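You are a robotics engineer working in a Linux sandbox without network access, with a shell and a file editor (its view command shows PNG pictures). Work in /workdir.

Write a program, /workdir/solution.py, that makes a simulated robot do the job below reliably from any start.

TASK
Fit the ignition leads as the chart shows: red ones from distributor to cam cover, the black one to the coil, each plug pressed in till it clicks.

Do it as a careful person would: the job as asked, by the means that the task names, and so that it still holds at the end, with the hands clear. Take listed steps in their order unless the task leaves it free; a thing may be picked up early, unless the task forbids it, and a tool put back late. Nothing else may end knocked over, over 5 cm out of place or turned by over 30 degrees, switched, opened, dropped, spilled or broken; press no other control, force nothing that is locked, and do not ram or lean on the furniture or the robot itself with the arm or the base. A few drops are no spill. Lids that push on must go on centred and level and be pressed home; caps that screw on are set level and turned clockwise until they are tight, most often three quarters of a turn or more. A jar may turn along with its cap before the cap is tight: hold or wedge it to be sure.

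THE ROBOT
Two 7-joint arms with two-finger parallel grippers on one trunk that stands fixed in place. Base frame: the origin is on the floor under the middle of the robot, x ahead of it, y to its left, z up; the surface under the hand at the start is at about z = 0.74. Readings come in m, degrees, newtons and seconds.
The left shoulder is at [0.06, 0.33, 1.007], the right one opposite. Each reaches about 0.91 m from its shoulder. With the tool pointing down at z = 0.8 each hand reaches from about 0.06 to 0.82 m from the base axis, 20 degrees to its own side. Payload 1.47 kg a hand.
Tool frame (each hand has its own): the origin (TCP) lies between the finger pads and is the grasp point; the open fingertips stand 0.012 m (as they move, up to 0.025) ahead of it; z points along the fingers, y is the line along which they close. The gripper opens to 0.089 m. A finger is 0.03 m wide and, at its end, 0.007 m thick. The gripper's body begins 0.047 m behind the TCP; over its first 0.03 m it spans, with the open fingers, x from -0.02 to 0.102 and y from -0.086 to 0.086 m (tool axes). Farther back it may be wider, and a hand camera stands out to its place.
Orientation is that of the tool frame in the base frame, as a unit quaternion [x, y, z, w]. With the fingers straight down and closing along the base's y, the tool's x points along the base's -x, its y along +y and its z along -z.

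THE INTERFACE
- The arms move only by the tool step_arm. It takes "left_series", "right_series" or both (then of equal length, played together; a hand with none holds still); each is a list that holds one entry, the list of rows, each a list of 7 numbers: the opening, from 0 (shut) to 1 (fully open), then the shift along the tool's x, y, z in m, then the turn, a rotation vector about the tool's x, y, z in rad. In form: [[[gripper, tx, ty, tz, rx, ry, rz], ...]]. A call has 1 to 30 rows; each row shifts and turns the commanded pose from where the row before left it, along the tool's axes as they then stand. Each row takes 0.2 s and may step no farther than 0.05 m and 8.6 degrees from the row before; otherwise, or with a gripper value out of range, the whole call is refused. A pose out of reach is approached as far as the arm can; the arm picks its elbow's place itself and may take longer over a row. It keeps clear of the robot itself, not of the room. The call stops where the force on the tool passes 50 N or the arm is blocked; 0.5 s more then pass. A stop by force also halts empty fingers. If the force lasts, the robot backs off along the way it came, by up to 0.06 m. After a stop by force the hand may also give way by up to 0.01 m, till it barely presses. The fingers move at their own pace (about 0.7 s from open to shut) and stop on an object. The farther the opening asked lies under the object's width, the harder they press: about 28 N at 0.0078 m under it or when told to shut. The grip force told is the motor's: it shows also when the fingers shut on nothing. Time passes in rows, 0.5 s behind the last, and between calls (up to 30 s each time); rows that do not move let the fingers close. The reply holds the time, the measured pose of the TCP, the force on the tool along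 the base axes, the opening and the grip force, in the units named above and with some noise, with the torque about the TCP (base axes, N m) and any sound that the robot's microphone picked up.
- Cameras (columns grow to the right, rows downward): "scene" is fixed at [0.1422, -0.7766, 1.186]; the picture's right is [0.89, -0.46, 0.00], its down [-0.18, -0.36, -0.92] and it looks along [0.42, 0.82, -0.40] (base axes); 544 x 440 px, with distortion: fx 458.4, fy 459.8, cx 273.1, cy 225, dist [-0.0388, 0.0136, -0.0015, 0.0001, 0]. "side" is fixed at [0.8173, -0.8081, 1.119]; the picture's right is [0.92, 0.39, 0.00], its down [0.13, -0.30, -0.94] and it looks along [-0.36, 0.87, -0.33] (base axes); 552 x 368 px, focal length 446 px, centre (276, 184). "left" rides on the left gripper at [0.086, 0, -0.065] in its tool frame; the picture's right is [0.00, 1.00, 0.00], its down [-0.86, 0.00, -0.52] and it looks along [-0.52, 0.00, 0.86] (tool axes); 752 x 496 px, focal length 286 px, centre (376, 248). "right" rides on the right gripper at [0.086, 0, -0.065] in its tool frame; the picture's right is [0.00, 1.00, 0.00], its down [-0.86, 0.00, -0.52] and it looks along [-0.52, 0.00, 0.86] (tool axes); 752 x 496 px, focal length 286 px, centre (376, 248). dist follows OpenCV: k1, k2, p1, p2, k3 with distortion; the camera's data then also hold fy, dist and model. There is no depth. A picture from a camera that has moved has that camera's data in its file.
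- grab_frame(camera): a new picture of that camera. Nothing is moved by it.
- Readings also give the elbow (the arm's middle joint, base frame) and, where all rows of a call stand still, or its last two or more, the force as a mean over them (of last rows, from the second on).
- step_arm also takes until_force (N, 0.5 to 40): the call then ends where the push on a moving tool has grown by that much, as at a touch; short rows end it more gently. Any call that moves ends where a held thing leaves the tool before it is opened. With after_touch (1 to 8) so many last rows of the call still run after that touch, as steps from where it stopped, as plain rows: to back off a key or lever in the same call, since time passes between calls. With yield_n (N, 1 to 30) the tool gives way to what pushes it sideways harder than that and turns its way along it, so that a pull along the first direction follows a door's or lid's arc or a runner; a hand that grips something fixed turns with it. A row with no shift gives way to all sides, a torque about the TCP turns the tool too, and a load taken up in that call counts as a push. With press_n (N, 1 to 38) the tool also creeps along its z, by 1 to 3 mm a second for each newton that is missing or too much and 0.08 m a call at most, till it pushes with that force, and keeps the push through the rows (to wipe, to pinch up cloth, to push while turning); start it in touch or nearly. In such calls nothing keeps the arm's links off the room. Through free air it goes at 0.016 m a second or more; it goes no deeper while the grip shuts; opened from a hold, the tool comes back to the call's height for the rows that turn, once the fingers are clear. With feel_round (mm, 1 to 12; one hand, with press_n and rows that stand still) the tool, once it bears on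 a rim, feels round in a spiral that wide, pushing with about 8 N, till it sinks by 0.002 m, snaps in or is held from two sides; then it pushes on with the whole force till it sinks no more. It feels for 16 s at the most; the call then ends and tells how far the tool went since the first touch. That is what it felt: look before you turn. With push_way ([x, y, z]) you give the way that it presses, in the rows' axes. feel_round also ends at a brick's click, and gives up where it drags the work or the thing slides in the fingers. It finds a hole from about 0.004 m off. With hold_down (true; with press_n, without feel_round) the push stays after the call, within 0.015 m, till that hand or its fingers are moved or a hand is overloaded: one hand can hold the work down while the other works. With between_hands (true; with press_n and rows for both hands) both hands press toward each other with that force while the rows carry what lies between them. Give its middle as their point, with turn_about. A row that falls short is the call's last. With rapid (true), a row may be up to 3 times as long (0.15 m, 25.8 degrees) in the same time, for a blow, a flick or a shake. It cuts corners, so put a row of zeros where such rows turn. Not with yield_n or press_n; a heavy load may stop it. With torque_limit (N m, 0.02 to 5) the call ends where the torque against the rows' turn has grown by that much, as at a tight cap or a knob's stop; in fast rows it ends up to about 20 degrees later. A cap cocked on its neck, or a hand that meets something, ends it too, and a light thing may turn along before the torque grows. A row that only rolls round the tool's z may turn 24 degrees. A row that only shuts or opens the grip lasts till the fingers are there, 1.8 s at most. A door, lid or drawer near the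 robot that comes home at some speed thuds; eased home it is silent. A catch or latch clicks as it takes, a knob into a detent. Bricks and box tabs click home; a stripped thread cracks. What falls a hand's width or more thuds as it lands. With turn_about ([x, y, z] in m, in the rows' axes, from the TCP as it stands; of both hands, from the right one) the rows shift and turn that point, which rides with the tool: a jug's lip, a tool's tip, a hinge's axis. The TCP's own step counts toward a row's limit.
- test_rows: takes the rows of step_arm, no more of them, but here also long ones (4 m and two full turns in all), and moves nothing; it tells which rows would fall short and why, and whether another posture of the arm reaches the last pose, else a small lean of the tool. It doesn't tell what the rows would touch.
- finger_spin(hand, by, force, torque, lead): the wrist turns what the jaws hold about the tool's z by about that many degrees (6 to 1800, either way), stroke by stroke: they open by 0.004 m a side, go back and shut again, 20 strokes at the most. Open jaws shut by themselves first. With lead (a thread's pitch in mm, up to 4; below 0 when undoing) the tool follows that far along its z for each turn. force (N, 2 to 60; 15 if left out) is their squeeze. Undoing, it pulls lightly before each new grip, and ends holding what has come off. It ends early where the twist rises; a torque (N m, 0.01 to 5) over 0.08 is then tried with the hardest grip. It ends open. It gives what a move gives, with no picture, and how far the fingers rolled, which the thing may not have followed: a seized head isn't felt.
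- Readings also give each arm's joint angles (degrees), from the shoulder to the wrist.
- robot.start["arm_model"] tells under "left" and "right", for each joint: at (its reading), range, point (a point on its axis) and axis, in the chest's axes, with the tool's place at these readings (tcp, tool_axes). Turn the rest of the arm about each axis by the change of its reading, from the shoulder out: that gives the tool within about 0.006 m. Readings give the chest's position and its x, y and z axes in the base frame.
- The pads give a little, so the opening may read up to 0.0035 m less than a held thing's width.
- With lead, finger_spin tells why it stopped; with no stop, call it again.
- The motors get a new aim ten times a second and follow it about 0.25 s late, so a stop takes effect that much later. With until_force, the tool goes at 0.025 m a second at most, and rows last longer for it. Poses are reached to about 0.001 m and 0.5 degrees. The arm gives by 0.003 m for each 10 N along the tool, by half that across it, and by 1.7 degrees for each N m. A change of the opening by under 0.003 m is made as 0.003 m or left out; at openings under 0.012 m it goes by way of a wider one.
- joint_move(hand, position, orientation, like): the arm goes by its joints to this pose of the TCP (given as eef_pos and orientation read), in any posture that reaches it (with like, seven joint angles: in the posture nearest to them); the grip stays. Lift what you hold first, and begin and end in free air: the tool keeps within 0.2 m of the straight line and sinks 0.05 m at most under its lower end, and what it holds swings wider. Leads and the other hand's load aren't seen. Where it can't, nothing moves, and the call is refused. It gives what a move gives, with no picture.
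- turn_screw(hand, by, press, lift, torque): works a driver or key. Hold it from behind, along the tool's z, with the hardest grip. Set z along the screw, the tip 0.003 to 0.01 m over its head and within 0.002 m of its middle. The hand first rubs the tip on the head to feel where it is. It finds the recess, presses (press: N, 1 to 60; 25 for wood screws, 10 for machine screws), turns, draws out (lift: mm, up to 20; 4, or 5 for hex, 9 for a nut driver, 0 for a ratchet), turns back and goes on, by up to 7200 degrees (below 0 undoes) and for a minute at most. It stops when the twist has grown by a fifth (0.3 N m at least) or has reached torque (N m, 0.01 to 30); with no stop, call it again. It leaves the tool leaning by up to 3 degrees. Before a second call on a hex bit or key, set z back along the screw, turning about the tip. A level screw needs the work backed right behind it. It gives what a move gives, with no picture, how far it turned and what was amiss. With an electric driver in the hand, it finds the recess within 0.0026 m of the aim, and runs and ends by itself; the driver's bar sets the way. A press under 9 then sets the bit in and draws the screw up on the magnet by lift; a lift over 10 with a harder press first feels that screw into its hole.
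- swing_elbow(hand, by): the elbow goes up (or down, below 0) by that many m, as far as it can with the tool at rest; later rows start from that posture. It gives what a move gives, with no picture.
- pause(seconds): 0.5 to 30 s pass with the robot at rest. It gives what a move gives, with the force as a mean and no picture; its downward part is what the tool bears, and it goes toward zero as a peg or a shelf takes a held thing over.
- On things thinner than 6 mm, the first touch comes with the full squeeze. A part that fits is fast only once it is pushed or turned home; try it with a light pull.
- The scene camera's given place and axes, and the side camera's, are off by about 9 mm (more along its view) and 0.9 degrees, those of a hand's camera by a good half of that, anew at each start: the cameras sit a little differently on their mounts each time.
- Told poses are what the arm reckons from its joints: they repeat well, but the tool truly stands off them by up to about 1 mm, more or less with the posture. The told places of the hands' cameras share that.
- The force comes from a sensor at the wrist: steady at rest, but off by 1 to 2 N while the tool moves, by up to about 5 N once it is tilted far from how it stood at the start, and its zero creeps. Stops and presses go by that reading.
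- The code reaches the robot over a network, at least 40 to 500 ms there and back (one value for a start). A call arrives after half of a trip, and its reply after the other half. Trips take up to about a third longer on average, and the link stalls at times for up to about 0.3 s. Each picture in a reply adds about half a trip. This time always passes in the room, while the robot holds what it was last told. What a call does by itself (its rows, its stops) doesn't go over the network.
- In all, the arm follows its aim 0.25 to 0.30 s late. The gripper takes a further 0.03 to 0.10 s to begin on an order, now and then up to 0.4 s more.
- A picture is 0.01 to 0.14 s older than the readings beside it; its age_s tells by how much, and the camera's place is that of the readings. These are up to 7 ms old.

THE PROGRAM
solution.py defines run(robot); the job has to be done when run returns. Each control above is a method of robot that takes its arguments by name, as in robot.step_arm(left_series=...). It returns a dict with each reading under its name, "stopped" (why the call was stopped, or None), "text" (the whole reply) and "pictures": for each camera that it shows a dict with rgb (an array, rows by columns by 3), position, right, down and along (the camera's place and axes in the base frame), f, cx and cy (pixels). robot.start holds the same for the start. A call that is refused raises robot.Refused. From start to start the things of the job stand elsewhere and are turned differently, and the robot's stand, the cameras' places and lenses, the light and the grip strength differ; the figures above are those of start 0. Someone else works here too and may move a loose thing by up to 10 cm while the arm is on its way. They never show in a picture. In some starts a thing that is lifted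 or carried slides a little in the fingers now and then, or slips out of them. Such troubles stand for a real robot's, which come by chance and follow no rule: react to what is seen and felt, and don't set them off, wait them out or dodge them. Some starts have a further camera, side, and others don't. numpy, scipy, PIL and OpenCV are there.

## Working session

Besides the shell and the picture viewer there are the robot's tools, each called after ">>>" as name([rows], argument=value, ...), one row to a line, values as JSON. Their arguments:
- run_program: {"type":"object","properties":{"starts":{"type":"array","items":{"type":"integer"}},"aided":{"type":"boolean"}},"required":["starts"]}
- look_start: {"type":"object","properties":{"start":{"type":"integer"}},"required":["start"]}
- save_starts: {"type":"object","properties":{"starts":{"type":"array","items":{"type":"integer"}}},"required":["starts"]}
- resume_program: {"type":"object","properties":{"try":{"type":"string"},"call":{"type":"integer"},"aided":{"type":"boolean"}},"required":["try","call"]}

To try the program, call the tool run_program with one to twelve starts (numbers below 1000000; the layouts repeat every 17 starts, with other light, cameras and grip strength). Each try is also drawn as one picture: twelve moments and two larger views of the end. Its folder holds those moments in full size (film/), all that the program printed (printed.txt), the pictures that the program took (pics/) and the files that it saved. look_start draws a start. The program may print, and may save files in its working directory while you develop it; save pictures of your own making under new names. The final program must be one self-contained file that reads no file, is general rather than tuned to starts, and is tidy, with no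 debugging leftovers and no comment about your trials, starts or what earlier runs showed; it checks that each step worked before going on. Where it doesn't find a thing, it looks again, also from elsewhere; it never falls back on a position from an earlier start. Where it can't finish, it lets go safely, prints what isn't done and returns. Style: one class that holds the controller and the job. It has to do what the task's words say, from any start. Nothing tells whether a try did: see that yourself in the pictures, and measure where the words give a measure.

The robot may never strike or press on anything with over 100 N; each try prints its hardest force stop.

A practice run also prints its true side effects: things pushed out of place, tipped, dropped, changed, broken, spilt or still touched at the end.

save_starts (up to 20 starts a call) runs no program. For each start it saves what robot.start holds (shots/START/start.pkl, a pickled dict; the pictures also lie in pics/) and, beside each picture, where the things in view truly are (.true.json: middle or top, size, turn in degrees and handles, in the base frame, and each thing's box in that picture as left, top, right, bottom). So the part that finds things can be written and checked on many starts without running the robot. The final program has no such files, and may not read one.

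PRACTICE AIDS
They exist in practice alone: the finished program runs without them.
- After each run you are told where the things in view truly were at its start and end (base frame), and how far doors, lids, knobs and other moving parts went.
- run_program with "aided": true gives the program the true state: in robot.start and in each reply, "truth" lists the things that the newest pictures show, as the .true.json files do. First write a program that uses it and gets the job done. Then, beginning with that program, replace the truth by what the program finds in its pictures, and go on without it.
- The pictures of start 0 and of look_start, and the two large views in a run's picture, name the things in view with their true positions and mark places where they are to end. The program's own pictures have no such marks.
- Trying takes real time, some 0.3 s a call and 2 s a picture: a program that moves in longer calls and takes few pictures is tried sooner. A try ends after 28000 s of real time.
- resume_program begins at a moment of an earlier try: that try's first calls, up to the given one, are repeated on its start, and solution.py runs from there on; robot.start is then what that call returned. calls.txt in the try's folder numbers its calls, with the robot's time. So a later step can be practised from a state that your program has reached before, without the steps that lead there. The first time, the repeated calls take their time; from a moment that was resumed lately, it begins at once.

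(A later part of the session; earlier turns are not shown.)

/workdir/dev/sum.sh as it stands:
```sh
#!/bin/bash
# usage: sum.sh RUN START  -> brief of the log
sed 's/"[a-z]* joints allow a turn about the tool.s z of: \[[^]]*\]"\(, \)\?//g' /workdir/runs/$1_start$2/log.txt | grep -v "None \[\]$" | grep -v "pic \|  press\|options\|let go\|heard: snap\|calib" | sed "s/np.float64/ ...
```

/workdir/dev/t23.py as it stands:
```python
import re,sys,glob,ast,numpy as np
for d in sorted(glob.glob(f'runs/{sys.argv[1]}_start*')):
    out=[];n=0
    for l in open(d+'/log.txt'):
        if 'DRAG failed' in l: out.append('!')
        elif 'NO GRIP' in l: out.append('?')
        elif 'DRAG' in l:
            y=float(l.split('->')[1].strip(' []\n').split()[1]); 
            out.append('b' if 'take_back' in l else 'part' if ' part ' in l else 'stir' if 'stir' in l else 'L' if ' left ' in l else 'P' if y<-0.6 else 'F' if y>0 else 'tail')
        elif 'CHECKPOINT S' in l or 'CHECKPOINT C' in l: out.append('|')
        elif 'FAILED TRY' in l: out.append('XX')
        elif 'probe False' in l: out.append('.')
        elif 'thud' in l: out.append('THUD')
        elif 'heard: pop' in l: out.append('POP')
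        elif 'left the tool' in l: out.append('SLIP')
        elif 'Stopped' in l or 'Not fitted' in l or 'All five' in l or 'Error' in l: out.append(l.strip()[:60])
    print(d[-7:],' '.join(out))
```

>>> run_program(starts=[1523,1552,1553,1563,1566,1556,1561,1555,1559,1550,1551,1558], aided=true)

```text
start 1523: the program ran to its end; ended at 1014 s after 855 calls; force stops 0; side effects: none; picture: runs/030_start1523/film.png
truly, at the start (base frame, m): red ignition lead middle [0.398, 0.098, 0.744]; red plug middle [0.404, 0.401, 0.748], turned -5.0 degrees; red plug middle [0.392, -0.205, 0.748], turned -4.0 degrees; red ignition lead middle [0.469, 0.065, 0.744]; red plug middle [0.468, 0.368, 0.748], turned -6.0 degrees; red plug middle [0.469, -0.238, 0.748], turned -3.0 degrees; red ignition lead middle [0.547, 0.038, 0.744]; red plug middle [0.565, 0.34, 0.748], turned -178.0 degrees; red plug middle [0.527, -0.264, 0.748], turned -11.0 degrees; red ignition lead middle [0.611, 0.061, 0.744]; red plug middle [0.606, 0.363, 0.748], turned -1.0 degrees; red plug middle [0.608, -0.242, 0.748], turned -179.0 degrees; black ignition lead middle [0.579, -0.043, 0.744]; black plug middle [0.571, 0.13, 0.748], turned -172.0 degrees; black plug middle [0.571, -0.216, 0.748], turned -23.0 degrees
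truly, at the end (base frame, m): red ignition lead middle [0.326, 0.127, 1.004]; red plug middle [0.328, 0.23, 0.851], turned -165.0 degrees; red plug middle [0.342, 0.017, 0.851], turned -15.0 degrees; red ignition lead middle [0.333, 0.064, 1.004]; red plug middle [0.328, 0.15, 0.851], turned -164.0 degrees; red plug middle [0.342, -0.027, 0.851], turned -16.0 degrees; red ignition lead middle [0.306, 0.141, 0.988]; red plug middle [0.328, 0.31, 0.851], turned -166.0 degrees; red plug middle [0.298, -0.027, 0.851], turned -20.0 degrees; red ignition lead middle [0.303, 0.203, 0.981]; red plug middle [0.328, 0.39, 0.851], turned -163.0 degrees; red plug middle [0.298, 0.017, 0.851], turned -21.0 degrees; black ignition lead middle [0.317, -0.075, 0.941]; black plug middle [0.32, -0.005, 0.851], turned -148.0 degrees; black plug middle [0.32, -0.145, 0.851], turned -45.0 degrees

start 1552: the program ran to its end; ended at 1053 s after 901 calls; force stops 0; side effects: none; picture: runs/030_start1552/film.png
truly, at the start (base frame, m): red ignition lead middle [0.563, 0.075, 0.744]; red plug middle [0.556, 0.378, 0.748], turned -2.0 degrees; red plug middle [0.57, -0.228, 0.748], turned -1.0 degrees; red ignition lead middle [0.657, -0.069, 0.748]; red plug middle [0.698, 0.229, 0.748], turned 171.0 degrees; red plug middle [0.61, -0.368, 0.748], turned 175.0 degrees; red ignition lead middle [0.671, -0.036, 0.744]; red plug middle [0.628, 0.263, 0.748], turned 0.0 degrees; red plug middle [0.727, -0.334, 0.748], turned 6.0 degrees; red ignition lead middle [0.686, 0.115, 0.747]; red plug middle [0.684, 0.414, 0.748], turned 11.0 degrees; red plug middle [0.656, -0.185, 0.748], turned -175.0 degrees; black ignition lead middle [0.739, -0.072, 0.744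]; black plug middle [0.714, 0.099, 0.748], turned -146.0 degrees; black plug middle [0.765, -0.243, 0.748], turned -156.0 degrees; ignition chart middle [0.857, 0.102, 0.904], turned -84.0 degrees
truly, at the end (base frame, m): red ignition lead middle [0.477, -0.034, 1.006]; red plug middle [0.478, 0.05, 0.851], turned -166.0 degrees; red plug middle [0.491, -0.127, 0.851], turned -15.0 degrees; red ignition lead middle [0.472, 0.027, 1.002]; red plug middle [0.478, 0.131, 0.851], turned -166.0 degrees; red plug middle [0.491, -0.083, 0.851], turned -30.0 degrees; red ignition lead middle [0.453, 0.103, 0.98]; red plug middle [0.478, 0.29, 0.851], turned -164.0 degrees; red plug middle [0.448, -0.083, 0.851], turned -30.0 degrees; red ignition lead middle [0.453, 0.041, 0.988]; red plug middle [0.478, 0.21, 0.851], turned -163.0 degrees; red plug middle [0.448, -0.127, 0.851], turned -23.0 degrees; black ignition lead middle [0.466, -0.173, 0.941]; black plug middle [0.47, -0.104, 0.851], turned -151.0 degrees; black plug middle [0.47, -0.245, 0.852], turned -44.0 degrees; ignition chart middle [0.857, 0.102, 0.904], turned -84.0 degrees

start 1553: the program ran to its end; ended at 1457 s after 1008 calls; force stops 0; side effects: none; picture: runs/030_start1553/film.png
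truly, at the start (base frame, m): red ignition lead middle [0.54, -0.087, 0.746]; red plug middle [0.561, 0.213, 0.748], turned -177.0 degrees; red plug middle [0.486, -0.384, 0.748], turned -14.0 degrees; red ignition lead middle [0.555, 0.016, 0.749]; red plug middle [0.549, 0.317, 0.748], turned -6.0 degrees; red plug middle [0.546, -0.285, 0.748], turned -6.0 degrees; red ignition lead middle [0.571, 0.134, 0.751]; red plug middle [0.592, 0.435, 0.748], turned -5.0 degrees; red plug middle [0.585, -0.166, 0.749], turned -166.0 degrees; red ignition lead middle [0.783, -0.042, 0.745]; red plug middle [0.814, 0.259, 0.748], turned -7.0 degrees; red plug middle [0.753, -0.344, 0.748], turned 175.0 degrees; black ignition lead middle [0.722, -0.09, 0.744]; black plug middle [0.753, 0.08, 0.748], turned 180.0 degrees; black plug middle [0.691, -0.261, 0.748], turned -165.0 degrees
truly, at the end (base frame, m): red ignition lead middle [0.477, -0.032, 1.006]; red plug middle [0.478, 0.05, 0.851], turned -167.0 degrees; red plug middle [0.491, -0.127, 0.851], turned -9.0 degrees; red ignition lead middle [0.478, 0.02, 1.003]; red plug middle [0.478, 0.13, 0.851], turned 15.0 degrees; red plug middle [0.492, -0.084, 0.851], turned 164.0 degrees; red ignition lead middle [0.461, 0.043, 0.989]; red plug middle [0.478, 0.21, 0.851], turned 12.0 degrees; red plug middle [0.448, -0.127, 0.851], turned 170.0 degrees; red ignition lead middle [0.456, 0.102, 0.981]; red plug middle [0.478, 0.29, 0.851], turned -165.0 degrees; red plug middle [0.448, -0.083, 0.852], turned -15.0 degrees; black ignition lead middle [0.466, -0.174, 0.941]; black plug middle [0.47, -0.105, 0.851], turned -150.0 degrees; black plug middle [0.47, -0.245, 0.851], turned -45.0 degrees

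start 1563: the program ran to its end; ended at 1182 s after 936 calls; force stops 0; side effects: none; picture: runs/030_start1563/film.png
truly, at the start (base frame, m): red ignition lead middle [0.551, -0.05, 0.746]; red plug middle [0.546, -0.351, 0.748], turned 175.0 degrees; red ignition lead middle [0.543, 0.025, 0.749]; red plug middle [0.562, 0.327, 0.749], turned -13.0 degrees; red plug middle [0.528, -0.278, 0.748], turned 179.0 degrees; red ignition lead middle [0.619, -0.071, 0.744]; red plug middle [0.599, 0.229, 0.748], turned -169.0 degrees; red plug middle [0.604, -0.373, 0.748], turned 177.0 degrees; red ignition lead middle [0.658, 0.08, 0.744]; red plug middle [0.637, 0.382, 0.748], turned -169.0 degrees; red plug middle [0.674, -0.223, 0.748], turned -174.0 degrees; black ignition lead middle [0.703, -0.151, 0.744]; black plug middle [0.715, 0.021, 0.748], turned -174.0 degrees; black plug middle [0.693, -0.324, 0.748], turned -158.0 degrees
truly, at the end (base frame, m): red ignition lead middle [0.479, -0.035, 1.006]; red plug middle [0.478, 0.05, 0.851], turned -151.0 degrees; red plug middle [0.491, -0.127, 0.851], turned -22.0 degrees; red ignition lead middle [0.457, 0.044, 0.988]; red plug middle [0.478, 0.21, 0.851], turned -177.0 degrees; red plug middle [0.448, -0.127, 0.851], turned -18.0 degrees; red ignition lead middle [0.472, 0.02, 1.002]; red plug middle [0.478, 0.13, 0.851], turned -164.0 degrees; red plug middle [0.492, -0.083, 0.851], turned -20.0 degrees; red ignition lead middle [0.457, 0.103, 0.981]; red plug middle [0.478, 0.29, 0.851], turned -166.0 degrees; red plug middle [0.448, -0.083, 0.851], turned -18.0 degrees; black ignition lead middle [0.466, -0.174, 0.941]; black plug middle [0.47, -0.105, 0.851], turned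 -149.0 degrees; black plug middle [0.47, -0.245, 0.851], turned -46.0 degrees; ignition chart middle [0.908, 0.032, 0.904], turned -102.0 degrees

start 1566: the program ran to its end; ended at 1410 s after 1062 calls; force stops 0; side effects: none; picture: runs/030_start1566/film.png
truly, at the start (base frame, m): red ignition lead middle [0.634, -0.002, 0.749]; red plug middle [0.78, 0.258, 0.753], turned -104.0 degrees; red plug middle [0.576, -0.29, 0.748], turned -174.0 degrees; red ignition lead middle [0.55, 0.135, 0.744]; red plug middle [0.555, 0.436, 0.748], turned -173.0 degrees; red plug middle [0.521, -0.166, 0.748], turned 177.0 degrees; red ignition lead middle [0.738, -0.083, 0.749]; red plug middle [0.735, 0.215, 0.749], turned 6.0 degrees; red plug middle [0.809, -0.375, 0.749], turned -142.0 degrees; red ignition lead middle [0.694, 0.143, 0.744]; red plug middle [0.711, 0.442, 0.748], turned -174.0 degrees; red plug middle [0.663, -0.157, 0.748], turned -179.0 degrees; black ignition lead middle [0.76, -0.033, 0.745]; black plug middle [0.725, 0.136, 0.748], turned -168.0 degrees; black plug middle [0.799, -0.202, 0.748], turned 10.0 degrees
truly, at the end (base frame, m): red ignition lead middle [0.482, 0.018, 1.006]; red plug middle [0.478, 0.1, 0.851], turned -163.0 degrees; red plug middle [0.491, -0.077, 0.851], turned -19.0 degrees; red ignition lead middle [0.455, 0.154, 0.98]; red plug middle [0.478, 0.34, 0.851], turned -165.0 degrees; red plug middle [0.448, -0.033, 0.851], turned -14.0 degrees; red ignition lead middle [0.476, 0.069, 1.002]; red plug middle [0.478, 0.18, 0.851], turned -164.0 degrees; red plug middle [0.492, -0.033, 0.851], turned -20.0 degrees; red ignition lead middle [0.455, 0.091, 0.988]; red plug middle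 [0.478, 0.26, 0.851], turned -166.0 degrees; red plug middle [0.448, -0.077, 0.851], turned -19.0 degrees; black ignition lead middle [0.464, -0.124, 0.941]; black plug middle [0.47, -0.055, 0.851], turned -151.0 degrees; black plug middle [0.47, -0.195, 0.851], turned -45.0 degrees; ignition chart middle [0.899, 0.104, 0.904], turned -78.0 degrees

start 1556: the program ran to its end; ended at 1167 s after 811 calls; force stops 0; side effects: none; picture: runs/030_start1556/film.png
truly, at the start (base frame, m): red ignition lead middle [0.558, -0.031, 0.744]; red plug middle [0.545, 0.269, 0.748], turned -168.0 degrees; red plug middle [0.524, -0.331, 0.748], turned 167.0 degrees; red ignition lead middle [0.603, 0.166, 0.744]; red plug middle [0.588, 0.468, 0.748], turned -4.0 degrees; red plug middle [0.616, -0.137, 0.748], turned -1.0 degrees; red ignition lead middle [0.711, -0.021, 0.744]; red plug middle [0.746, 0.28, 0.748], turned -163.0 degrees; red plug middle [0.676, -0.322, 0.748], turned -14.0 degrees; red ignition lead middle [0.667, 0.151, 0.744]; red plug middle [0.662, 0.454, 0.748], turned -169.0 degrees; red plug middle [0.671, -0.152, 0.748], turned -136.0 degrees; black ignition lead middle [0.746, -0.098, 0.744]; black plug middle [0.761, 0.074, 0.748], turned -175.0 degrees; black plug middle [0.733, -0.271, 0.748], turned -159.0 degrees
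truly, at the end (base frame, m): red ignition lead middle [0.485, 0.017, 1.006]; red plug middle [0.477, 0.1, 0.851], turned -161.0 degrees; red plug middle [0.492, -0.077, 0.851], turned -28.0 degrees; red ignition lead middle [0.478, 0.074, 1.003]; red plug middle [0.478, 0.18, 0.851], turned -150.0 degrees; red plug middle [0.492, -0.033, 0.851], turned -19.0 degrees; red ignition lead middle [0.456, 0.091, 0.988]; red plug middle [0.478, 0.26, 0.851], turned -162.0 degrees; red plug middle [0.448, -0.077, 0.851], turned -26.0 degrees; red ignition lead middle [0.456, 0.153, 0.981]; red plug middle [0.478, 0.34, 0.851], turned -166.0 degrees; red plug middle [0.448, -0.033, 0.851], turned -17.0 degrees; black ignition lead middle [0.466, -0.125, 0.941]; black plug middle [0.47, -0.055, 0.851], turned -149.0 degrees; black plug middle [0.47, -0.195, 0.851], turned -43.0 degrees

start 1561: the program ran to its end; ended at 1111 s after 856 calls; force stops 0; side effects: none; picture: runs/030_start1561/film.png
truly, at the start (base frame, m): red ignition lead middle [0.457, -0.073, 0.744]; red plug middle [0.42, 0.227, 0.748], turned 5.0 degrees; red plug middle [0.493, -0.374, 0.748], turned -168.0 degrees; red ignition lead middle [0.399, 0.096, 0.744]; red plug middle [0.386, 0.399, 0.748], turned -172.0 degrees; red plug middle [0.403, -0.207, 0.748], turned -178.0 degrees; red ignition lead middle [0.597, -0.066, 0.744]; red plug middle [0.56, 0.232, 0.748], turned 14.0 degrees; red plug middle [0.589, -0.367, 0.748], turned 177.0 degrees; red ignition lead middle [0.558, 0.079, 0.75]; red plug middle [0.508, 0.375, 0.748], turned 178.0 degrees; red plug middle [0.65, -0.209, 0.749], turned -31.0 degrees; black ignition lead middle [0.534, -0.119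, 0.749]; black plug middle [0.645, 0.013, 0.749], turned -40.0 degrees; black plug middle [0.41, -0.239, 0.748], turned 132.0 degrees; ignition chart middle [0.741, 0.055, 0.904], turned -96.0 degrees
truly, at the end (base frame, m): red ignition lead middle [0.326, 0.027, 1.004]; red plug middle [0.342, -0.083, 0.851], turned -15.0 degrees; red ignition lead middle [0.332, -0.037, 1.004]; red plug middle [0.327, 0.05, 0.851], turned -157.0 degrees; red plug middle [0.342, -0.127, 0.851], turned -17.0 degrees; red ignition lead middle [0.305, 0.041, 0.988]; red plug middle [0.328, 0.21, 0.851], turned -164.0 degrees; red plug middle [0.298, -0.127, 0.851], turned -23.0 degrees; red ignition lead middle [0.31, 0.105, 0.981]; red plug middle [0.327, 0.29, 0.851], turned 13.0 degrees; red plug middle [0.298, -0.083, 0.851], turned 166.0 degrees; black ignition lead middle [0.314, -0.174, 0.941]; black plug middle [0.32, -0.105, 0.851], turned -152.0 degrees; black plug middle [0.32, -0.245, 0.851], turned -44.0 degrees; ignition chart middle [0.741, 0.055, 0.904], turned -96.0 degrees

start 1555: the program ran to its end; ended at 1209 s after 911 calls; force stops 0; side effects: none; picture: runs/030_start1555/film.png
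truly, at the start (base frame, m): red ignition lead middle [0.432, -0.013, 0.744]; red plug middle [0.447, 0.289, 0.748], turned -6.0 degrees; red plug middle [0.416, -0.316, 0.748], turned -5.0 degrees; red ignition lead middle [0.472, 0.102, 0.744]; red plug middle [0.48, 0.405, 0.748], turned -8.0 degrees; red plug middle [0.462, -0.201, 0.748], turned -5.0 degrees; red ignition lead middle [0.507, -0.009, 0.744]; red plug middle [0.488, 0.293, 0.748], turned -152.0 degrees; red plug middle [0.524, -0.312, 0.748], turned -4.0 degrees; red ignition lead middle [0.602, -0.045, 0.746]; red plug middle [0.597, 0.256, 0.748], turned -172.0 degrees; red plug middle [0.59, -0.348, 0.748], turned 0.0 degrees; black ignition lead middle [0.591, -0.053, 0.744]; black plug middle [0.545, 0.113, 0.748], turned -135.0 degrees; black plug middle [0.64, -0.22, 0.748], turned -134.0 degrees; ignition chart middle [0.778, -0.082, 0.904], turned -106.0 degrees
truly, at the end (base frame, m): red ignition lead middle [0.335, -0.035, 1.006]; red plug middle [0.328, 0.05, 0.851], turned -163.0 degrees; red plug middle [0.342, -0.127, 0.851], turned -16.0 degrees; red ignition lead middle [0.329, 0.025, 1.002]; red plug middle [0.328, 0.13, 0.851], turned -164.0 degrees; red plug middle [0.342, -0.083, 0.851], turned -18.0 degrees; red ignition lead middle [0.307, 0.041, 0.988]; red plug middle [0.328, 0.21, 0.851], turned -163.0 degrees; red plug middle [0.298, -0.127, 0.851], turned -22.0 degrees; red ignition lead middle [0.306, 0.102, 0.981]; red plug middle [0.328, 0.29, 0.851], turned -163.0 degrees; red plug middle [0.298, -0.083, 0.851], turned -23.0 degrees; black ignition lead middle [0.316, -0.174, 0.941]; black plug middle [0.32, -0.105, 0.851], turned -150.0 degrees; black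 plug middle [0.32, -0.245, 0.851], turned -43.0 degrees

start 1559: the program ran to its end; ended at 954 s after 789 calls; force stops 0; side effects: none; picture: runs/030_start1559/film.png
truly, at the start (base frame, m): red ignition lead middle [0.564, -0.073, 0.744]; red plug middle [0.508, 0.224, 0.748], turned 8.0 degrees; red plug middle [0.625, -0.37, 0.748], turned -1.0 degrees; red ignition lead middle [0.571, 0.09, 0.746]; red plug middle [0.568, 0.391, 0.748], turned -175.0 degrees; red plug middle [0.521, -0.207, 0.749], turned -92.0 degrees; red ignition lead middle [0.666, -0.026, 0.744]; red plug middle [0.67, 0.276, 0.748], turned -11.0 degrees; red plug middle [0.662, -0.33, 0.748], turned -5.0 degrees; red ignition lead middle [0.606, -0.025, 0.746]; red plug middle [0.627, 0.276, 0.748], turned -3.0 degrees; red plug middle [0.531, -0.315, 0.748], turned 164.0 degrees; black ignition lead middle [0.688, -0.028, 0.744]; black plug middle [0.681, 0.144, 0.748], turned -13.0 degrees; black plug middle [0.708, -0.2, 0.748], turned -164.0 degrees; ignition chart middle [0.811, 0.104, 0.904], turned -97.0 degrees
truly, at the end (base frame, m): red ignition lead middle [0.406, 0.044, 0.988]; red plug middle [0.428, 0.21, 0.851], turned -162.0 degrees; red plug middle [0.398, -0.127, 0.851], turned -15.0 degrees; red ignition lead middle [0.429, -0.036, 1.005]; red plug middle [0.428, 0.05, 0.851], turned -151.0 degrees; red plug middle [0.441, -0.127, 0.851], turned -17.0 degrees; red ignition lead middle [0.405, 0.103, 0.981]; red plug middle [0.428, 0.29, 0.851], turned -163.0 degrees; red plug middle [0.398, -0.083, 0.851], turned -21.0 degrees; red ignition lead middle [0.425, 0.018, 1.003]; red plug middle [0.428, 0.13, 0.851], turned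 -162.0 degrees; red plug middle [0.442, -0.083, 0.851], turned -21.0 degrees; black ignition lead middle [0.415, -0.174, 0.941]; black plug middle [0.42, -0.105, 0.851], turned -150.0 degrees; black plug middle [0.42, -0.245, 0.851], turned -47.0 degrees; ignition chart middle [0.811, 0.104, 0.904], turned -97.0 degrees

start 1550: the program ran to its end; ended at 1026 s after 901 calls; force stops 0; side effects: none; picture: runs/030_start1550/film.png
truly, at the start (base frame, m): red ignition lead middle [0.517, -0.016, 0.747]; red plug middle [0.63, 0.254, 0.759], turned 38.0 degrees; red plug middle [0.517, -0.311, 0.748], turned -166.0 degrees; red ignition lead middle [0.641, -0.048, 0.748]; red plug middle [0.657, 0.254, 0.749], turned -14.0 degrees; red plug middle [0.602, -0.348, 0.748], turned 173.0 degrees; red ignition lead middle [0.529, 0.109, 0.744]; red plug middle [0.536, 0.411, 0.748], turned -7.0 degrees; red plug middle [0.501, -0.191, 0.748], turned -13.0 degrees; red ignition lead middle [0.636, -0.012, 0.744]; red plug middle [0.631, 0.29, 0.748], turned 176.0 degrees; red plug middle [0.67, -0.313, 0.748], turned 7.0 degrees; black ignition lead middle [0.684, -0.013, 0.744]; black plug middle [0.679, 0.16, 0.748], turned -19.0 degrees; black plug middle [0.708, -0.184, 0.748], turned -158.0 degrees
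truly, at the end (base frame, m): red ignition lead middle [0.436, -0.033, 1.006]; red plug middle [0.428, 0.05, 0.851], turned -163.0 degrees; red plug middle [0.441, -0.127, 0.851], turned -17.0 degrees; red ignition lead middle [0.416, 0.04, 0.989]; red plug middle [0.428, 0.21, 0.851], turned 14.0 degrees; red plug middle [0.398, -0.127, 0.851], turned 168.0 degrees; red ignition lead middle [0.43, 0.02, 1.002]; red plug middle [0.442, -0.083, 0.851], turned -20.0 degrees; red ignition lead middle [0.405, 0.103, 0.981]; red plug middle [0.428, 0.29, 0.851], turned -169.0 degrees; red plug middle [0.398, -0.083, 0.851], turned -21.0 degrees; black ignition lead middle [0.416, -0.176, 0.941]; black plug middle [0.42, -0.105, 0.851], turned -150.0 degrees; black plug middle [0.42, -0.245, 0.851], turned -43.0 degrees; ignition chart middle [0.803, -0.039, 0.904], turned -85.0 degrees

start 1551: the program ran to its end; ended at 2579 s after 1739 calls; force stops 0; side effects: none; picture: runs/030_start1551/film.png
truly, at the start (base frame, m): red ignition lead middle [0.512, 0.058, 0.744]; red plug middle [0.503, 0.361, 0.748], turned -2.0 degrees; red plug middle [0.521, -0.245, 0.748], turned -1.0 degrees; red ignition lead middle [0.556, 0.089, 0.744]; red plug middle [0.538, 0.391, 0.748], turned -4.0 degrees; red plug middle [0.572, -0.214, 0.748], turned 0.0 degrees; red ignition lead middle [0.633, -0.027, 0.746]; red plug middle [0.752, 0.247, 0.748], turned 155.0 degrees; red plug middle [0.575, -0.323, 0.748], turned -8.0 degrees; red ignition lead middle [0.676, 0.051, 0.744]; red plug middle [0.639, 0.35, 0.748], turned -167.0 degrees; red plug middle [0.702, -0.25, 0.748], turned -173.0 degrees; black ignition lead middle [0.735, -0.108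, 0.748]; black plug middle [0.695, 0.06, 0.748], turned -167.0 degrees; black plug middle [0.792, -0.271, 0.748], turned 20.0 degrees
truly, at the end (base frame, m): red ignition lead middle [0.365, -0.827, 0.744]; red plug middle [0.415, -0.528, 0.748], turned -9.0 degrees; red plug middle [0.351, -1.128, 0.748], turned -172.0 degrees; red ignition lead middle [0.408, 0.042, 0.988]; red plug middle [0.428, 0.21, 0.851], turned -167.0 degrees; red plug middle [0.398, -0.127, 0.851], turned -13.0 degrees; red ignition lead middle [0.456, -0.766, 0.744]; red plug middle [0.515, -0.47, 0.748], turned -14.0 degrees; red plug middle [0.437, -1.066, 0.748], turned -175.0 degrees; red ignition lead middle [0.407, 0.103, 0.981]; red plug middle [0.428, 0.29, 0.851], turned -166.0 degrees; red plug middle [0.398, -0.083, 0.851], turned -11.0 degrees; black ignition lead middle [0.619, 0.032, 0.747]; black plug middle [0.634, 0.195, 0.748], turned 166.0 degrees; black plug middle [0.682, -0.121, 0.748], turned 29.0 degrees; ignition chart middle [0.824, 0.011, 0.904], turned -100.0 degrees

start 1558: the program ran to its end; ended at 1498 s after 869 calls; force stops 0; side effects: none; picture: runs/030_start1558/film.png
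truly, at the start (base frame, m): red ignition lead middle [0.516, 0.024, 0.747]; red plug middle [0.527, 0.324, 0.761], turned 134.0 degrees; red plug middle [0.475, -0.275, 0.748], turned -10.0 degrees; red ignition lead middle [0.53, 0.142, 0.748]; red plug middle [0.501, 0.442, 0.749], turned -167.0 degrees; red plug middle [0.56, -0.159, 0.748], turned 8.0 degrees; red ignition lead middle [0.602, -0.036, 0.745]; red plug middle [0.693, 0.249, 0.75], turned -120.0 degrees; red plug middle [0.553, -0.334, 0.748], turned -13.0 degrees; red ignition lead middle [0.661, 0.108, 0.744]; red plug middle [0.679, 0.41, 0.748], turned -7.0 degrees; red plug middle [0.626, -0.193, 0.748], turned -9.0 degrees; black ignition lead middle [0.675, -0.117, 0.744]; black plug middle [0.718, 0.05, 0.748], turned -163.0 degrees; black plug middle [0.632, -0.285, 0.748], turned -174.0 degrees
truly, at the end (base frame, m): red ignition lead middle [0.407, 0.044, 0.988]; red plug middle [0.428, 0.21, 0.851], turned -166.0 degrees; red plug middle [0.398, -0.127, 0.851], turned -8.0 degrees; red ignition lead middle [0.425, 0.024, 1.001]; red plug middle [0.428, 0.13, 0.851], turned -165.0 degrees; red plug middle [0.442, -0.084, 0.851], turned -18.0 degrees; red ignition lead middle [0.43, -0.041, 1.004]; red plug middle [0.428, 0.05, 0.851], turned -165.0 degrees; red plug middle [0.442, -0.127, 0.851], turned -19.0 degrees; red ignition lead middle [0.406, 0.103, 0.981]; red plug middle [0.428, 0.29, 0.851], turned -166.0 degrees; red plug middle [0.398, -0.083, 0.851], turned -18.0 degrees; black ignition lead middle [0.416, -0.175, 0.941]; black plug middle [0.42, -0.105, 0.851], turned -147.0 degrees; black plug middle [0.42, -0.245, 0.851], turned -47.0 degrees
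```

```bash
cd /workdir && python3 dev/t23.py 030; grep "NEAR\|travel.*False\|leant\|blocked\|passed its limit" runs/030_*/log.txt | cut -c1-160 | head -12
```

```text
art1523 P P P P P P L tail L | F L | F L | F L | F L | All five leads are fitted.
art1550 P P b P b P L . | F L . | F L . . | F L . . . | F L | All five leads are fitted.
art1551 P P P P ! stir tail L | stir ! P ! stir ! F L stir ! part | F L . . . . . . . . . . . XX POP tail L . . . . . . . . . . . XX POP tail L . . . . . . . . . . . XX POP tail L XX tail L . . . . . . . . . . . XX POP tail L XX Stopped: a black lead would not go in Not fitted: black lead C to coil, red lead T3 to S3, red lea
art1552 P P b P b P | F L | F L tail L | F L | F L tail L | All five leads are fitted.
art1553 P b b ? ? b P b b P P L | F L | F L tail ! tail L . . . | F L . | F L | All five leads are fitted.
art1555 P P P b b P b P b b b L | F L | F L | F L | F L | All five leads are fitted.
art1556 P P P P tail L | F L | F L | F L | F L | All five leads are fitted.
art1558 P P P b b b P P tail L | F L | F L | F L | F L | All five leads are fitted.
art1559 P P b P P L | F L | F L | F L | F L | All five leads are fitted.
art1561 P P b P b P b b . | F L | F L . . . | F L | F L | All five leads are fitted.
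art1563 P b b b b P P P P tail L | F L | F L tail L | F L | F L . | All five leads are fitted.
art1566 P b b b ! b ! b ! b b ! b P b P P tail L ! L ! stir F L | F L | F L . . . | F L | F L | All five leads are fitted.
runs/030_start1550/log.txt:[33 t=56] NEAR right 3.0 [ 0.513 -0.303  0.764] ['take', 'shut_on', 'shut_on', 'shift']
runs/030_start1550/log.txt:[171 t=220] NEAR right 2.8 [ 0.688 -0.114  0.766] ['take', 'shut_on', 'shut_on', 'shift']
runs/030_start1551/log.txt:[1440 t=2161] NEAR right 3.9 [ 0.687 -0.107  0.763] ['take', 'shut_on', 'shut_on', 'shift']
runs/030_start1553/log.txt:[92 t=164] NEAR left 3.0 [ 0.52  -0.188  0.768] ['take', 'shut_on', 'shut_on', 'shift']
runs/030_start1566/log.txt:[294 t=434] NEAR right 2.1 [ 0.528 -0.159  0.769] ['take', 'shut_on', 'shut_on', 'shift']
runs/030_start1566/log.txt:[312 t=459] NEAR left 3.3 [0.572 0.296 0.77 ] ['take', 'shut_on', 'shut_on', 'shift']
runs/030_start1566/log.txt:[342 t=504] NEAR left 2.8 [0.57  0.291 0.77 ] ['take', 'shut_on', 'shut_on', 'shift']
```

```bash
cd /workdir && dev/sum.sh 030 1551 170 | grep -v "watch" | sed -n '/CHECKPOINT S2/,$p' | head -64
```

```text
[644 t=1062] CHECKPOINT S2 calls 644
[648 t=1065] scan [(b,0.65,-0.44,78),(r,0.52,-0.46,78),(r,0.42,-0.52,66),(b,0.69,-0.78,-72)]
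[648 t=1065] DRAG drag_best lay_out right black [ 0.65 -0.44] -> [0.6  0.07]
[651 t=1071] approach right black [ 0.6546 -0.4353] moved 1
[659 t=1082] take right True [ 0.651  -0.4547  0.7678] dz 4.5 open 0.027 lift 0.0 lean 40 cost 0.0 -> 0.016
[663 t=1093]   laid [0.6  0.07]
[669 t=1100] scan [(b,0.67,-0.28,-66),(r,0.52,-0.46,78),(b,0.6,0.06,84),(r,0.42,-0.51,78)]
[669 t=1100] DRAG lay_out take_both_ends left black [0.6  0.06] -> [0.6  0.21]
[672 t=1107] approach left black [0.6012 0.0609] moved 3
[677 t=1116] take left True [0.6006 0.0433 0.7678] dz 1.8 open 0.027 lift 0.0 lean 40 cost 1.44 -> 0.016
[681 t=1122]   laid [0.6  0.21]
[688 t=1132] scan [(b,0.61,0.2,84),(r,0.52,-0.46,78),(r,0.42,-0.51,78),(b,0.66,-0.14,-72)]
[692 t=1140] approach left black [0.6052 0.2049] moved 2
[697 t=1147] tilt left [0.607  0.2054 0.7481] -1.9 83 3
[702 t=1155] take left True [0.6031 0.1752 0.7659] dz 1.3 open 0.03 lift 0.0 lean 57 cost 0.0 -> 0.016
[709 t=1166] approach right black [ 0.6806 -0.0927] moved 8
[712 t=1171] tilt right [ 0.6765 -0.0971  0.7503] 37.7 -70 2
[717 t=1178] take right True [ 0.6681 -0.0745  0.7681] dz 3.6 open 0.03 lift 0.0 lean 19 cost 0.0 -> 0.016
[718 t=1180] CHECKPOINT both2 calls 718
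[723 t=1189] seat C
[743 t=1211] probe True depth 13.5
[743 t=1211] seat coil
[757 t=1228] probe False depth 5.7
[768 t=1241] probe False depth 5.6
[778 t=1252] probe False depth 0.4
[792 t=1269] probe False depth 5.6
[801 t=1280] probe False depth 4.3
[811 t=1292] probe False depth -1.2
[817 t=1299] probe False depth -1.3
[827 t=1311] probe False depth -0.7
[836 t=1322] probe False depth 3.4
[846 t=1334] probe False depth -0.2
[857 t=1347] probe False depth -0.0
[858 t=1348] FAILED TRY {left: C,right: coil} [left,right]
   [860 t=1349.8] step_arm None [heard: pop]
[881 t=1385] scan [(b,0.61,0.21,72),(r,0.52,-0.46,78),(r,0.42,-0.51,84),(b,0.7,-0.11,-54)]
[881 t=1385] DRAG draw_right lay_out right black [ 0.7  -0.11] -> [ 0.62 -0.23]
[885 t=1392] approach right black [ 0.6975 -0.1105] moved 1
[893 t=1404] take right True [ 0.686  -0.0982  0.7674] dz 4.6 open 0.027 lift 0.0 lean 20 cost 1.02 -> 0.016
[897 t=1411]   laid [ 0.63 -0.23]
[903 t=1419] scan [(r,0.52,-0.46,72),(b,0.64,0.12,72),(b,0.63,-0.23,-84),(r,0.42,-0.51,78)]
[903 t=1419] DRAG lay_out take_both_ends left black [0.64 0.12] -> [0.62 0.21]
[906 t=1425] approach left black [0.6359 0.1244] moved 1
[911 t=1434] take left True [0.6298 0.1052 0.7678] dz 2.0 open 0.027 lift 0.0 lean 40 cost 1.26 -> 0.016
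[915 t=1440]   laid [0.62 0.21]
[922 t=1450] scan [(b,0.63,0.2,78),(r,0.52,-0.46,72),(r,0.42,-0.51,78),(b,0.65,-0.14,-78)]
[926 t=1458] approach left black [0.6326 0.2047] moved 1
[931 t=1465] tilt left [0.6332 0.2046 0.7484] -0.8 78 3
[939 t=1477] take left True [0.6272 0.1751 0.7659] dz 1.1 open 0.03 lift 0.0 lean 57 cost 0.0 -> 0.016
[945 t=1486] approach right black [ 0.6746 -0.1107] moved 3
[948 t=1491] tilt right [ 0.676  -0.1111  0.7502] 33.7 -78 2
[956 t=1504] take right True [ 0.6709 -0.0879  0.7684] dz 4.4 open 0.03 lift 0.0 lean 23 cost 0.0 -> 0.016
[957 t=1505] CHECKPOINT both2 calls 957
[962 t=1514] seat C
[984 t=1539] probe True depth 13.7
[984 t=1539] seat coil
[998 t=1555] probe False depth 6.2
[1008 t=1567] probe False depth 0.7
[1022 t=1583] probe False depth 6.3
[1036 t=1600] probe False depth 6.2
[1049 t=1615] probe False depth 6.3
[1058 t=1626] probe False depth -0.8
[1067 t=1636] probe False depth 0.7
[1075 t=1646] probe False depth -0.6
```

```bash
cd /workdir; ls; ls src dev v | head -120; wc -l src/*; cat build.sh
```

```text
__pycache__
build.sh
crop.py
dev
mont.py
pics
runs
shots
solution.py
src
start0
v
dev:
base.py
e1.py
e2.py
e3.py
e4.py
e5.py
kin.py
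lib.py
m_a.py
m_b.py
m_c.py
m_s.py
m_survey.py
mont.py
rows.pkl
sum.sh
t1.py
t10.py
t11.py
t12.py
t13.py
t14.py
t15.py
t16.py
t17.py
t18.py
t19.py
t2.py
t20.py
t21.py
t22.py
t23.py
t24.py
t25.py
t26.py
t27.py
t28.py
t29.py
t3.py
t30.py
t31.py
t32.py
t33.py
t34.py
t35.py
t36.py
t37.py
t38.py
t39.py
t4.py
t40.py
t5.py
t6.py
t7.py
t8.py
t9.py
tri.py
wrap.py

src:
00_head.py
10_kin.py
20_move.py
30_sockets.py
35_survey.py
40_leads.py
50_drag.py
60_insert.py
70_job.py
90_run.py

v:
a.png
arm0.png
arm1.png
arm2.png
arm3.png
arm4.png
arm5.png
arm6.png
arm7.png
arms.png
b.png
chk.png
final_020.py
m.png
m1.png
s1.png
s2.png
s3.png
src_014
src_016
src_017b
src_019
src_020
src_028
src_030
  172 src/00_head.py
  156 src/10_kin.py
  157 src/20_move.py
  178 src/30_sockets.py
   58 src/35_survey.py
  156 src/40_leads.py
  207 src/50_drag.py
  143 src/60_insert.py
  260 src/70_job.py
    4 src/90_run.py
 1491 total
#!/bin/bash
# usage: build.sh [dev main file]; without one, the final program
cd /workdir
if [ -n "$1" ]; then cat $(ls src/[0-8]*.py) dev/wrap.py "$@" > solution.py; else cat src/*.py > solution.py; fi
python3 -m py_compile solution.py && wc -l solution.py
```

```bash
cd /workdir; cat src/60_insert*
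```

```text
    # ------------------------------------------------------------------ holding and fitting plugs

    def plan_fit_grip(self, hand, plug):
        """A slanted grip on the boot of a lying plug that leaves the pin and the boot's front free, or None.

        The black lead is too short for both hands to lean over it, so the hand for the coil stands more upright.
        """
        level = unit(plug.axis * (1, 1, 0))
        for lean in (28, 20) if (hand, plug.colour) == ("right", "black") else (57, 52, 47):
            slant = min(lean + dip(plug.axis), 57)
            axes = grip_axes(plug.axis, UP, slant)
            low, front = np.array([(-FINGER_HALF_WIDTH, 0, FINGER_TIP), (FINGER_HALF_WIDTH, 0, FINGER_TIP)]) @ axes.T
            place = np.r_[plug.shoulder[:2], BENCH - low[2]]
            place -= level * ((place + front - plug.shoulder) @ plug.axis + 0.0012) / (level @ plug.axis)
            if all(self.usable(hand, place + UP * up, axes, LOOK_OPENING, 0.006) is not None for up in (0, 0.05)):
                return Record(place=place, axes=axes, away=UP, opening=0.03, lift=0.0, slant=slant)
        return None

    def measure_tilt(self, hand, plug):
        """The plug's pose from further views with the hand rolled about it: a springy cord can tip it onto its pin."""
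        views, (place, axes) = list(plug.views), self.aim[hand]
        for side in (-1, 1):
            for roll in (24, 17, 11):
                spin = turn(plug.axis * side * np.radians(roll))
                pose = plug.shoulder + spin @ (place - plug.shoulder), spin @ axes
                if self.usable(hand, *pose, self.opening[hand], 0.006) is not None:
                    self.follow(hand, [pose])
                    views.append(self.picture(hand))
                    break
        self.follow(hand, [(place, axes)])
        return self.fit_plug(views, plug)

    def pick_up(self, hand, plug):
        """Grip a plug so that it can be fitted, and note how it sits in the hand. True if it is held."""
        found = self.approach(hand, plug, lambda seen: self.plan_fit_grip(hand, seen))
        if found is None:
            return False
        plug = self.measure_tilt(hand, found[0])
        grip = self.plan_fit_grip(hand, plug)
        if grip is None or not self.shut_on(hand, grip):
            return False
        if abs(self.state[hand + "_opening"] - 2 * BOOT_RADIUS) > 0.0025:
            self.let_go(hand, grip.opening)
            return False
        self.held[hand] = Record(colour=plug.colour, slant=grip.slant, lay=(plug.shoulder, bearing(plug.axis), dip(plug.axis)),
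                                 shoulder=grip.axes.T @ (plug.shoulder - grip.place) * (1, 0, 1))
        return True

    def holding_pose(self, hand, shoulder, way, pitch):
        """Tool pose that has the held plug's shoulder at a place and its pin pitched down from a heading (degrees)."""
        sin, cos = np.sin(np.radians(pitch)), np.cos(np.radians(pitch))
        axes = grip_axes(heading(way) * cos - UP * sin, heading(way) * sin + UP * cos, self.held[hand].slant)
        return shoulder - axes @ self.held[hand].shoulder, axes

    def move_plugs(self, stop):
        """Take the held plugs to a stop, which is (shoulder, heading, pitch) per hand. True if they got there."""
        poses = {hand: self.holding_pose(hand, *stop[hand]) for hand in stop if hand in self.held}
        return not poses or self.play([poses], step=0.025, angle=6)

    def carry(self, stops):
        """Take the held plugs through stops, and keep these as the way back. True if no plug was lost."""
        for stop in stops:
            if not self.move_plugs(stop) or not all(self.holding(hand) for hand in self.held):
                return False
            self.trail.append(stop)
        return True

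    def plan_carry(self, colour, ends):
        """Stops that stand both plugs up, so that the cord rises into an arch, and bring them over their sockets."""
        cord = LEAD_LENGTH[colour] - 2 * BOOT_LENGTH
        over = {hand: self.sockets[name] + (PIN_LENGTH + HOVER) * UP for hand, name in ends.items()}
        start = np.mean([self.held[hand].lay[0] for hand in ends], axis=0)
        end = np.mean(list(over.values()), axis=0) + (0.11, 0, 0)
        stops = []
        for share, height, turned, pitch in ((0.1, 0.05, 0.0, 45), (0.6, 0.11, 0.3, 62), (1.0, 0.15, 0.75, 75)):
            ways = {hand: 90 * SIDE[hand] * (1 - turned) + self.hand_way(hand, name) * turned for hand, name in ends.items()}
            bend = np.arccos(np.cos(np.radians(pitch)) * np.mean(np.abs(np.sin(np.radians(list(ways.values()))))))
            span = 0.96 * cord * np.sin(bend) / bend + 2 * BOOT_LENGTH * np.cos(bend)
            middle = np.r_[(start + (end - start) * share)[:2], BENCH + height]
            stops.append({hand: (middle + (0, SIDE[hand] * span / 2, 0), ways[hand], pitch) for hand in ends})
        for behind, pitch in ((0.07, 82), (0.0, 90)):
            stops.append({hand: (over[hand] + (behind, 0, 0), self.hand_way(hand, name), pitch) for hand, name in ends.items()})
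        return stops[:2] + [self.drawn_in(stop) for stop in stops[2:-1]] + stops[-1:]

    def drawn_in(self, stop):
        """The stop, moved toward the robot as little as keeps the arms from being stretched."""
        for nearer in (0.0, 0.012, 0.024, 0.036):
            moved = {hand: (shoulder - (nearer, 0, 0), way, pitch) for hand, (shoulder, way, pitch) in stop.items()}
            if all(self.posture(hand, *self.holding_pose(hand, *moved[hand])) is not None for hand in moved):
                return moved
        return stop

    @staticmethod
    def hand_way(hand, name):
        """Heading from a socket to the hand that fills it: behind the row, and a little to the hand's own side."""
        return {"coil": -45, "C": 30}.get(name, 15 * SIDE[hand])

    def seat(self, hand, name):
        """Press the plug that hangs over the named socket home. True if it clicked."""
        view, socket, way = self.picture(hand), self.sockets[name], self.hand_way(hand, name)
        pixel = self.sight_sockets(view, self.sockets, 0.005).get(name)
        if pixel is not None:
            ray = view.axes @ np.r_[(pixel - view.centre) / view.f, 1]
            off = view.place + ray * (socket[2] - view.place[2]) / ray[2] - socket
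            socket = socket + off - 0.6 * heading(way) * (off @ heading(way))
        return self.insert(hand, *self.holding_pose(hand, socket + PIN_LENGTH * UP, way, 90), way)

    def withdraw(self, ends):
        """Let go of the fitted plugs and draw both hands back from under the arch."""
        self.opening.update({hand: 0.024 for hand in ends})
        self.play([{hand: self.aim[hand] for hand in ends}])
        self.held.clear()
        self.trail.clear()
        stops = [{hand: (self.aim[hand][0] + heading(self.hand_way(hand, name)) * out + UP * up, self.aim[hand][1])
                  for hand, name in ends.items()} for out, up in ((0.012, 0.012), (0.07, 0.03), (0.1, 0.05))]
        self.play(stops, step=0.02)

    def insert(self, hand, level, axes, way):
        """Try for the hole round the pose at which the pin's tip is at its rim. True once the plug has clicked home."""
        for probe in PROBES:
            ahead, aside = self.probe_bias[hand] + probe
            self.settle(hand, level + 0.001 * (ahead * heading(way) + aside * heading(way + 90) + 4 * UP), axes)
            self.follow(hand, [self.aim[hand]] * 3)
            if self.press_home(hand, level[2]):
                self.probe_bias[hand] += 0.4 * np.subtract(probe, PROBES[0])
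                return True
            self.follow(hand, [(np.r_[self.pose(hand)[0][:2], level[2] + 0.006], axes)], step=0.006)
            if not self.holding(hand):
                break
        return False

    def press_home(self, hand, level):
        """Press down in short steps, yielding to side loads, till the click and a firm seat; ends early on the rim."""
        clicks, idle = self.clicks, self.force(hand)
        self.shift(hand, -0.006 * UP, step=0.003)
        for _ in range(28):
            load, depth = self.force(hand) - idle, level - self.pose(hand)[0][2]
            if load[2] > (16 if self.clicks > clicks else 11 if depth < 0.0065 else 33) or depth > PIN_LENGTH + 0.007:
                break
            self.shift(hand, np.r_[np.clip(0.0002 * load[:2], -0.001, 0.001), -0.0015])
        self.follow(hand, [(self.pose(hand)[0] + 0.0005 * UP, self.aim[hand][1])])
        return self.clicks > clicks
```

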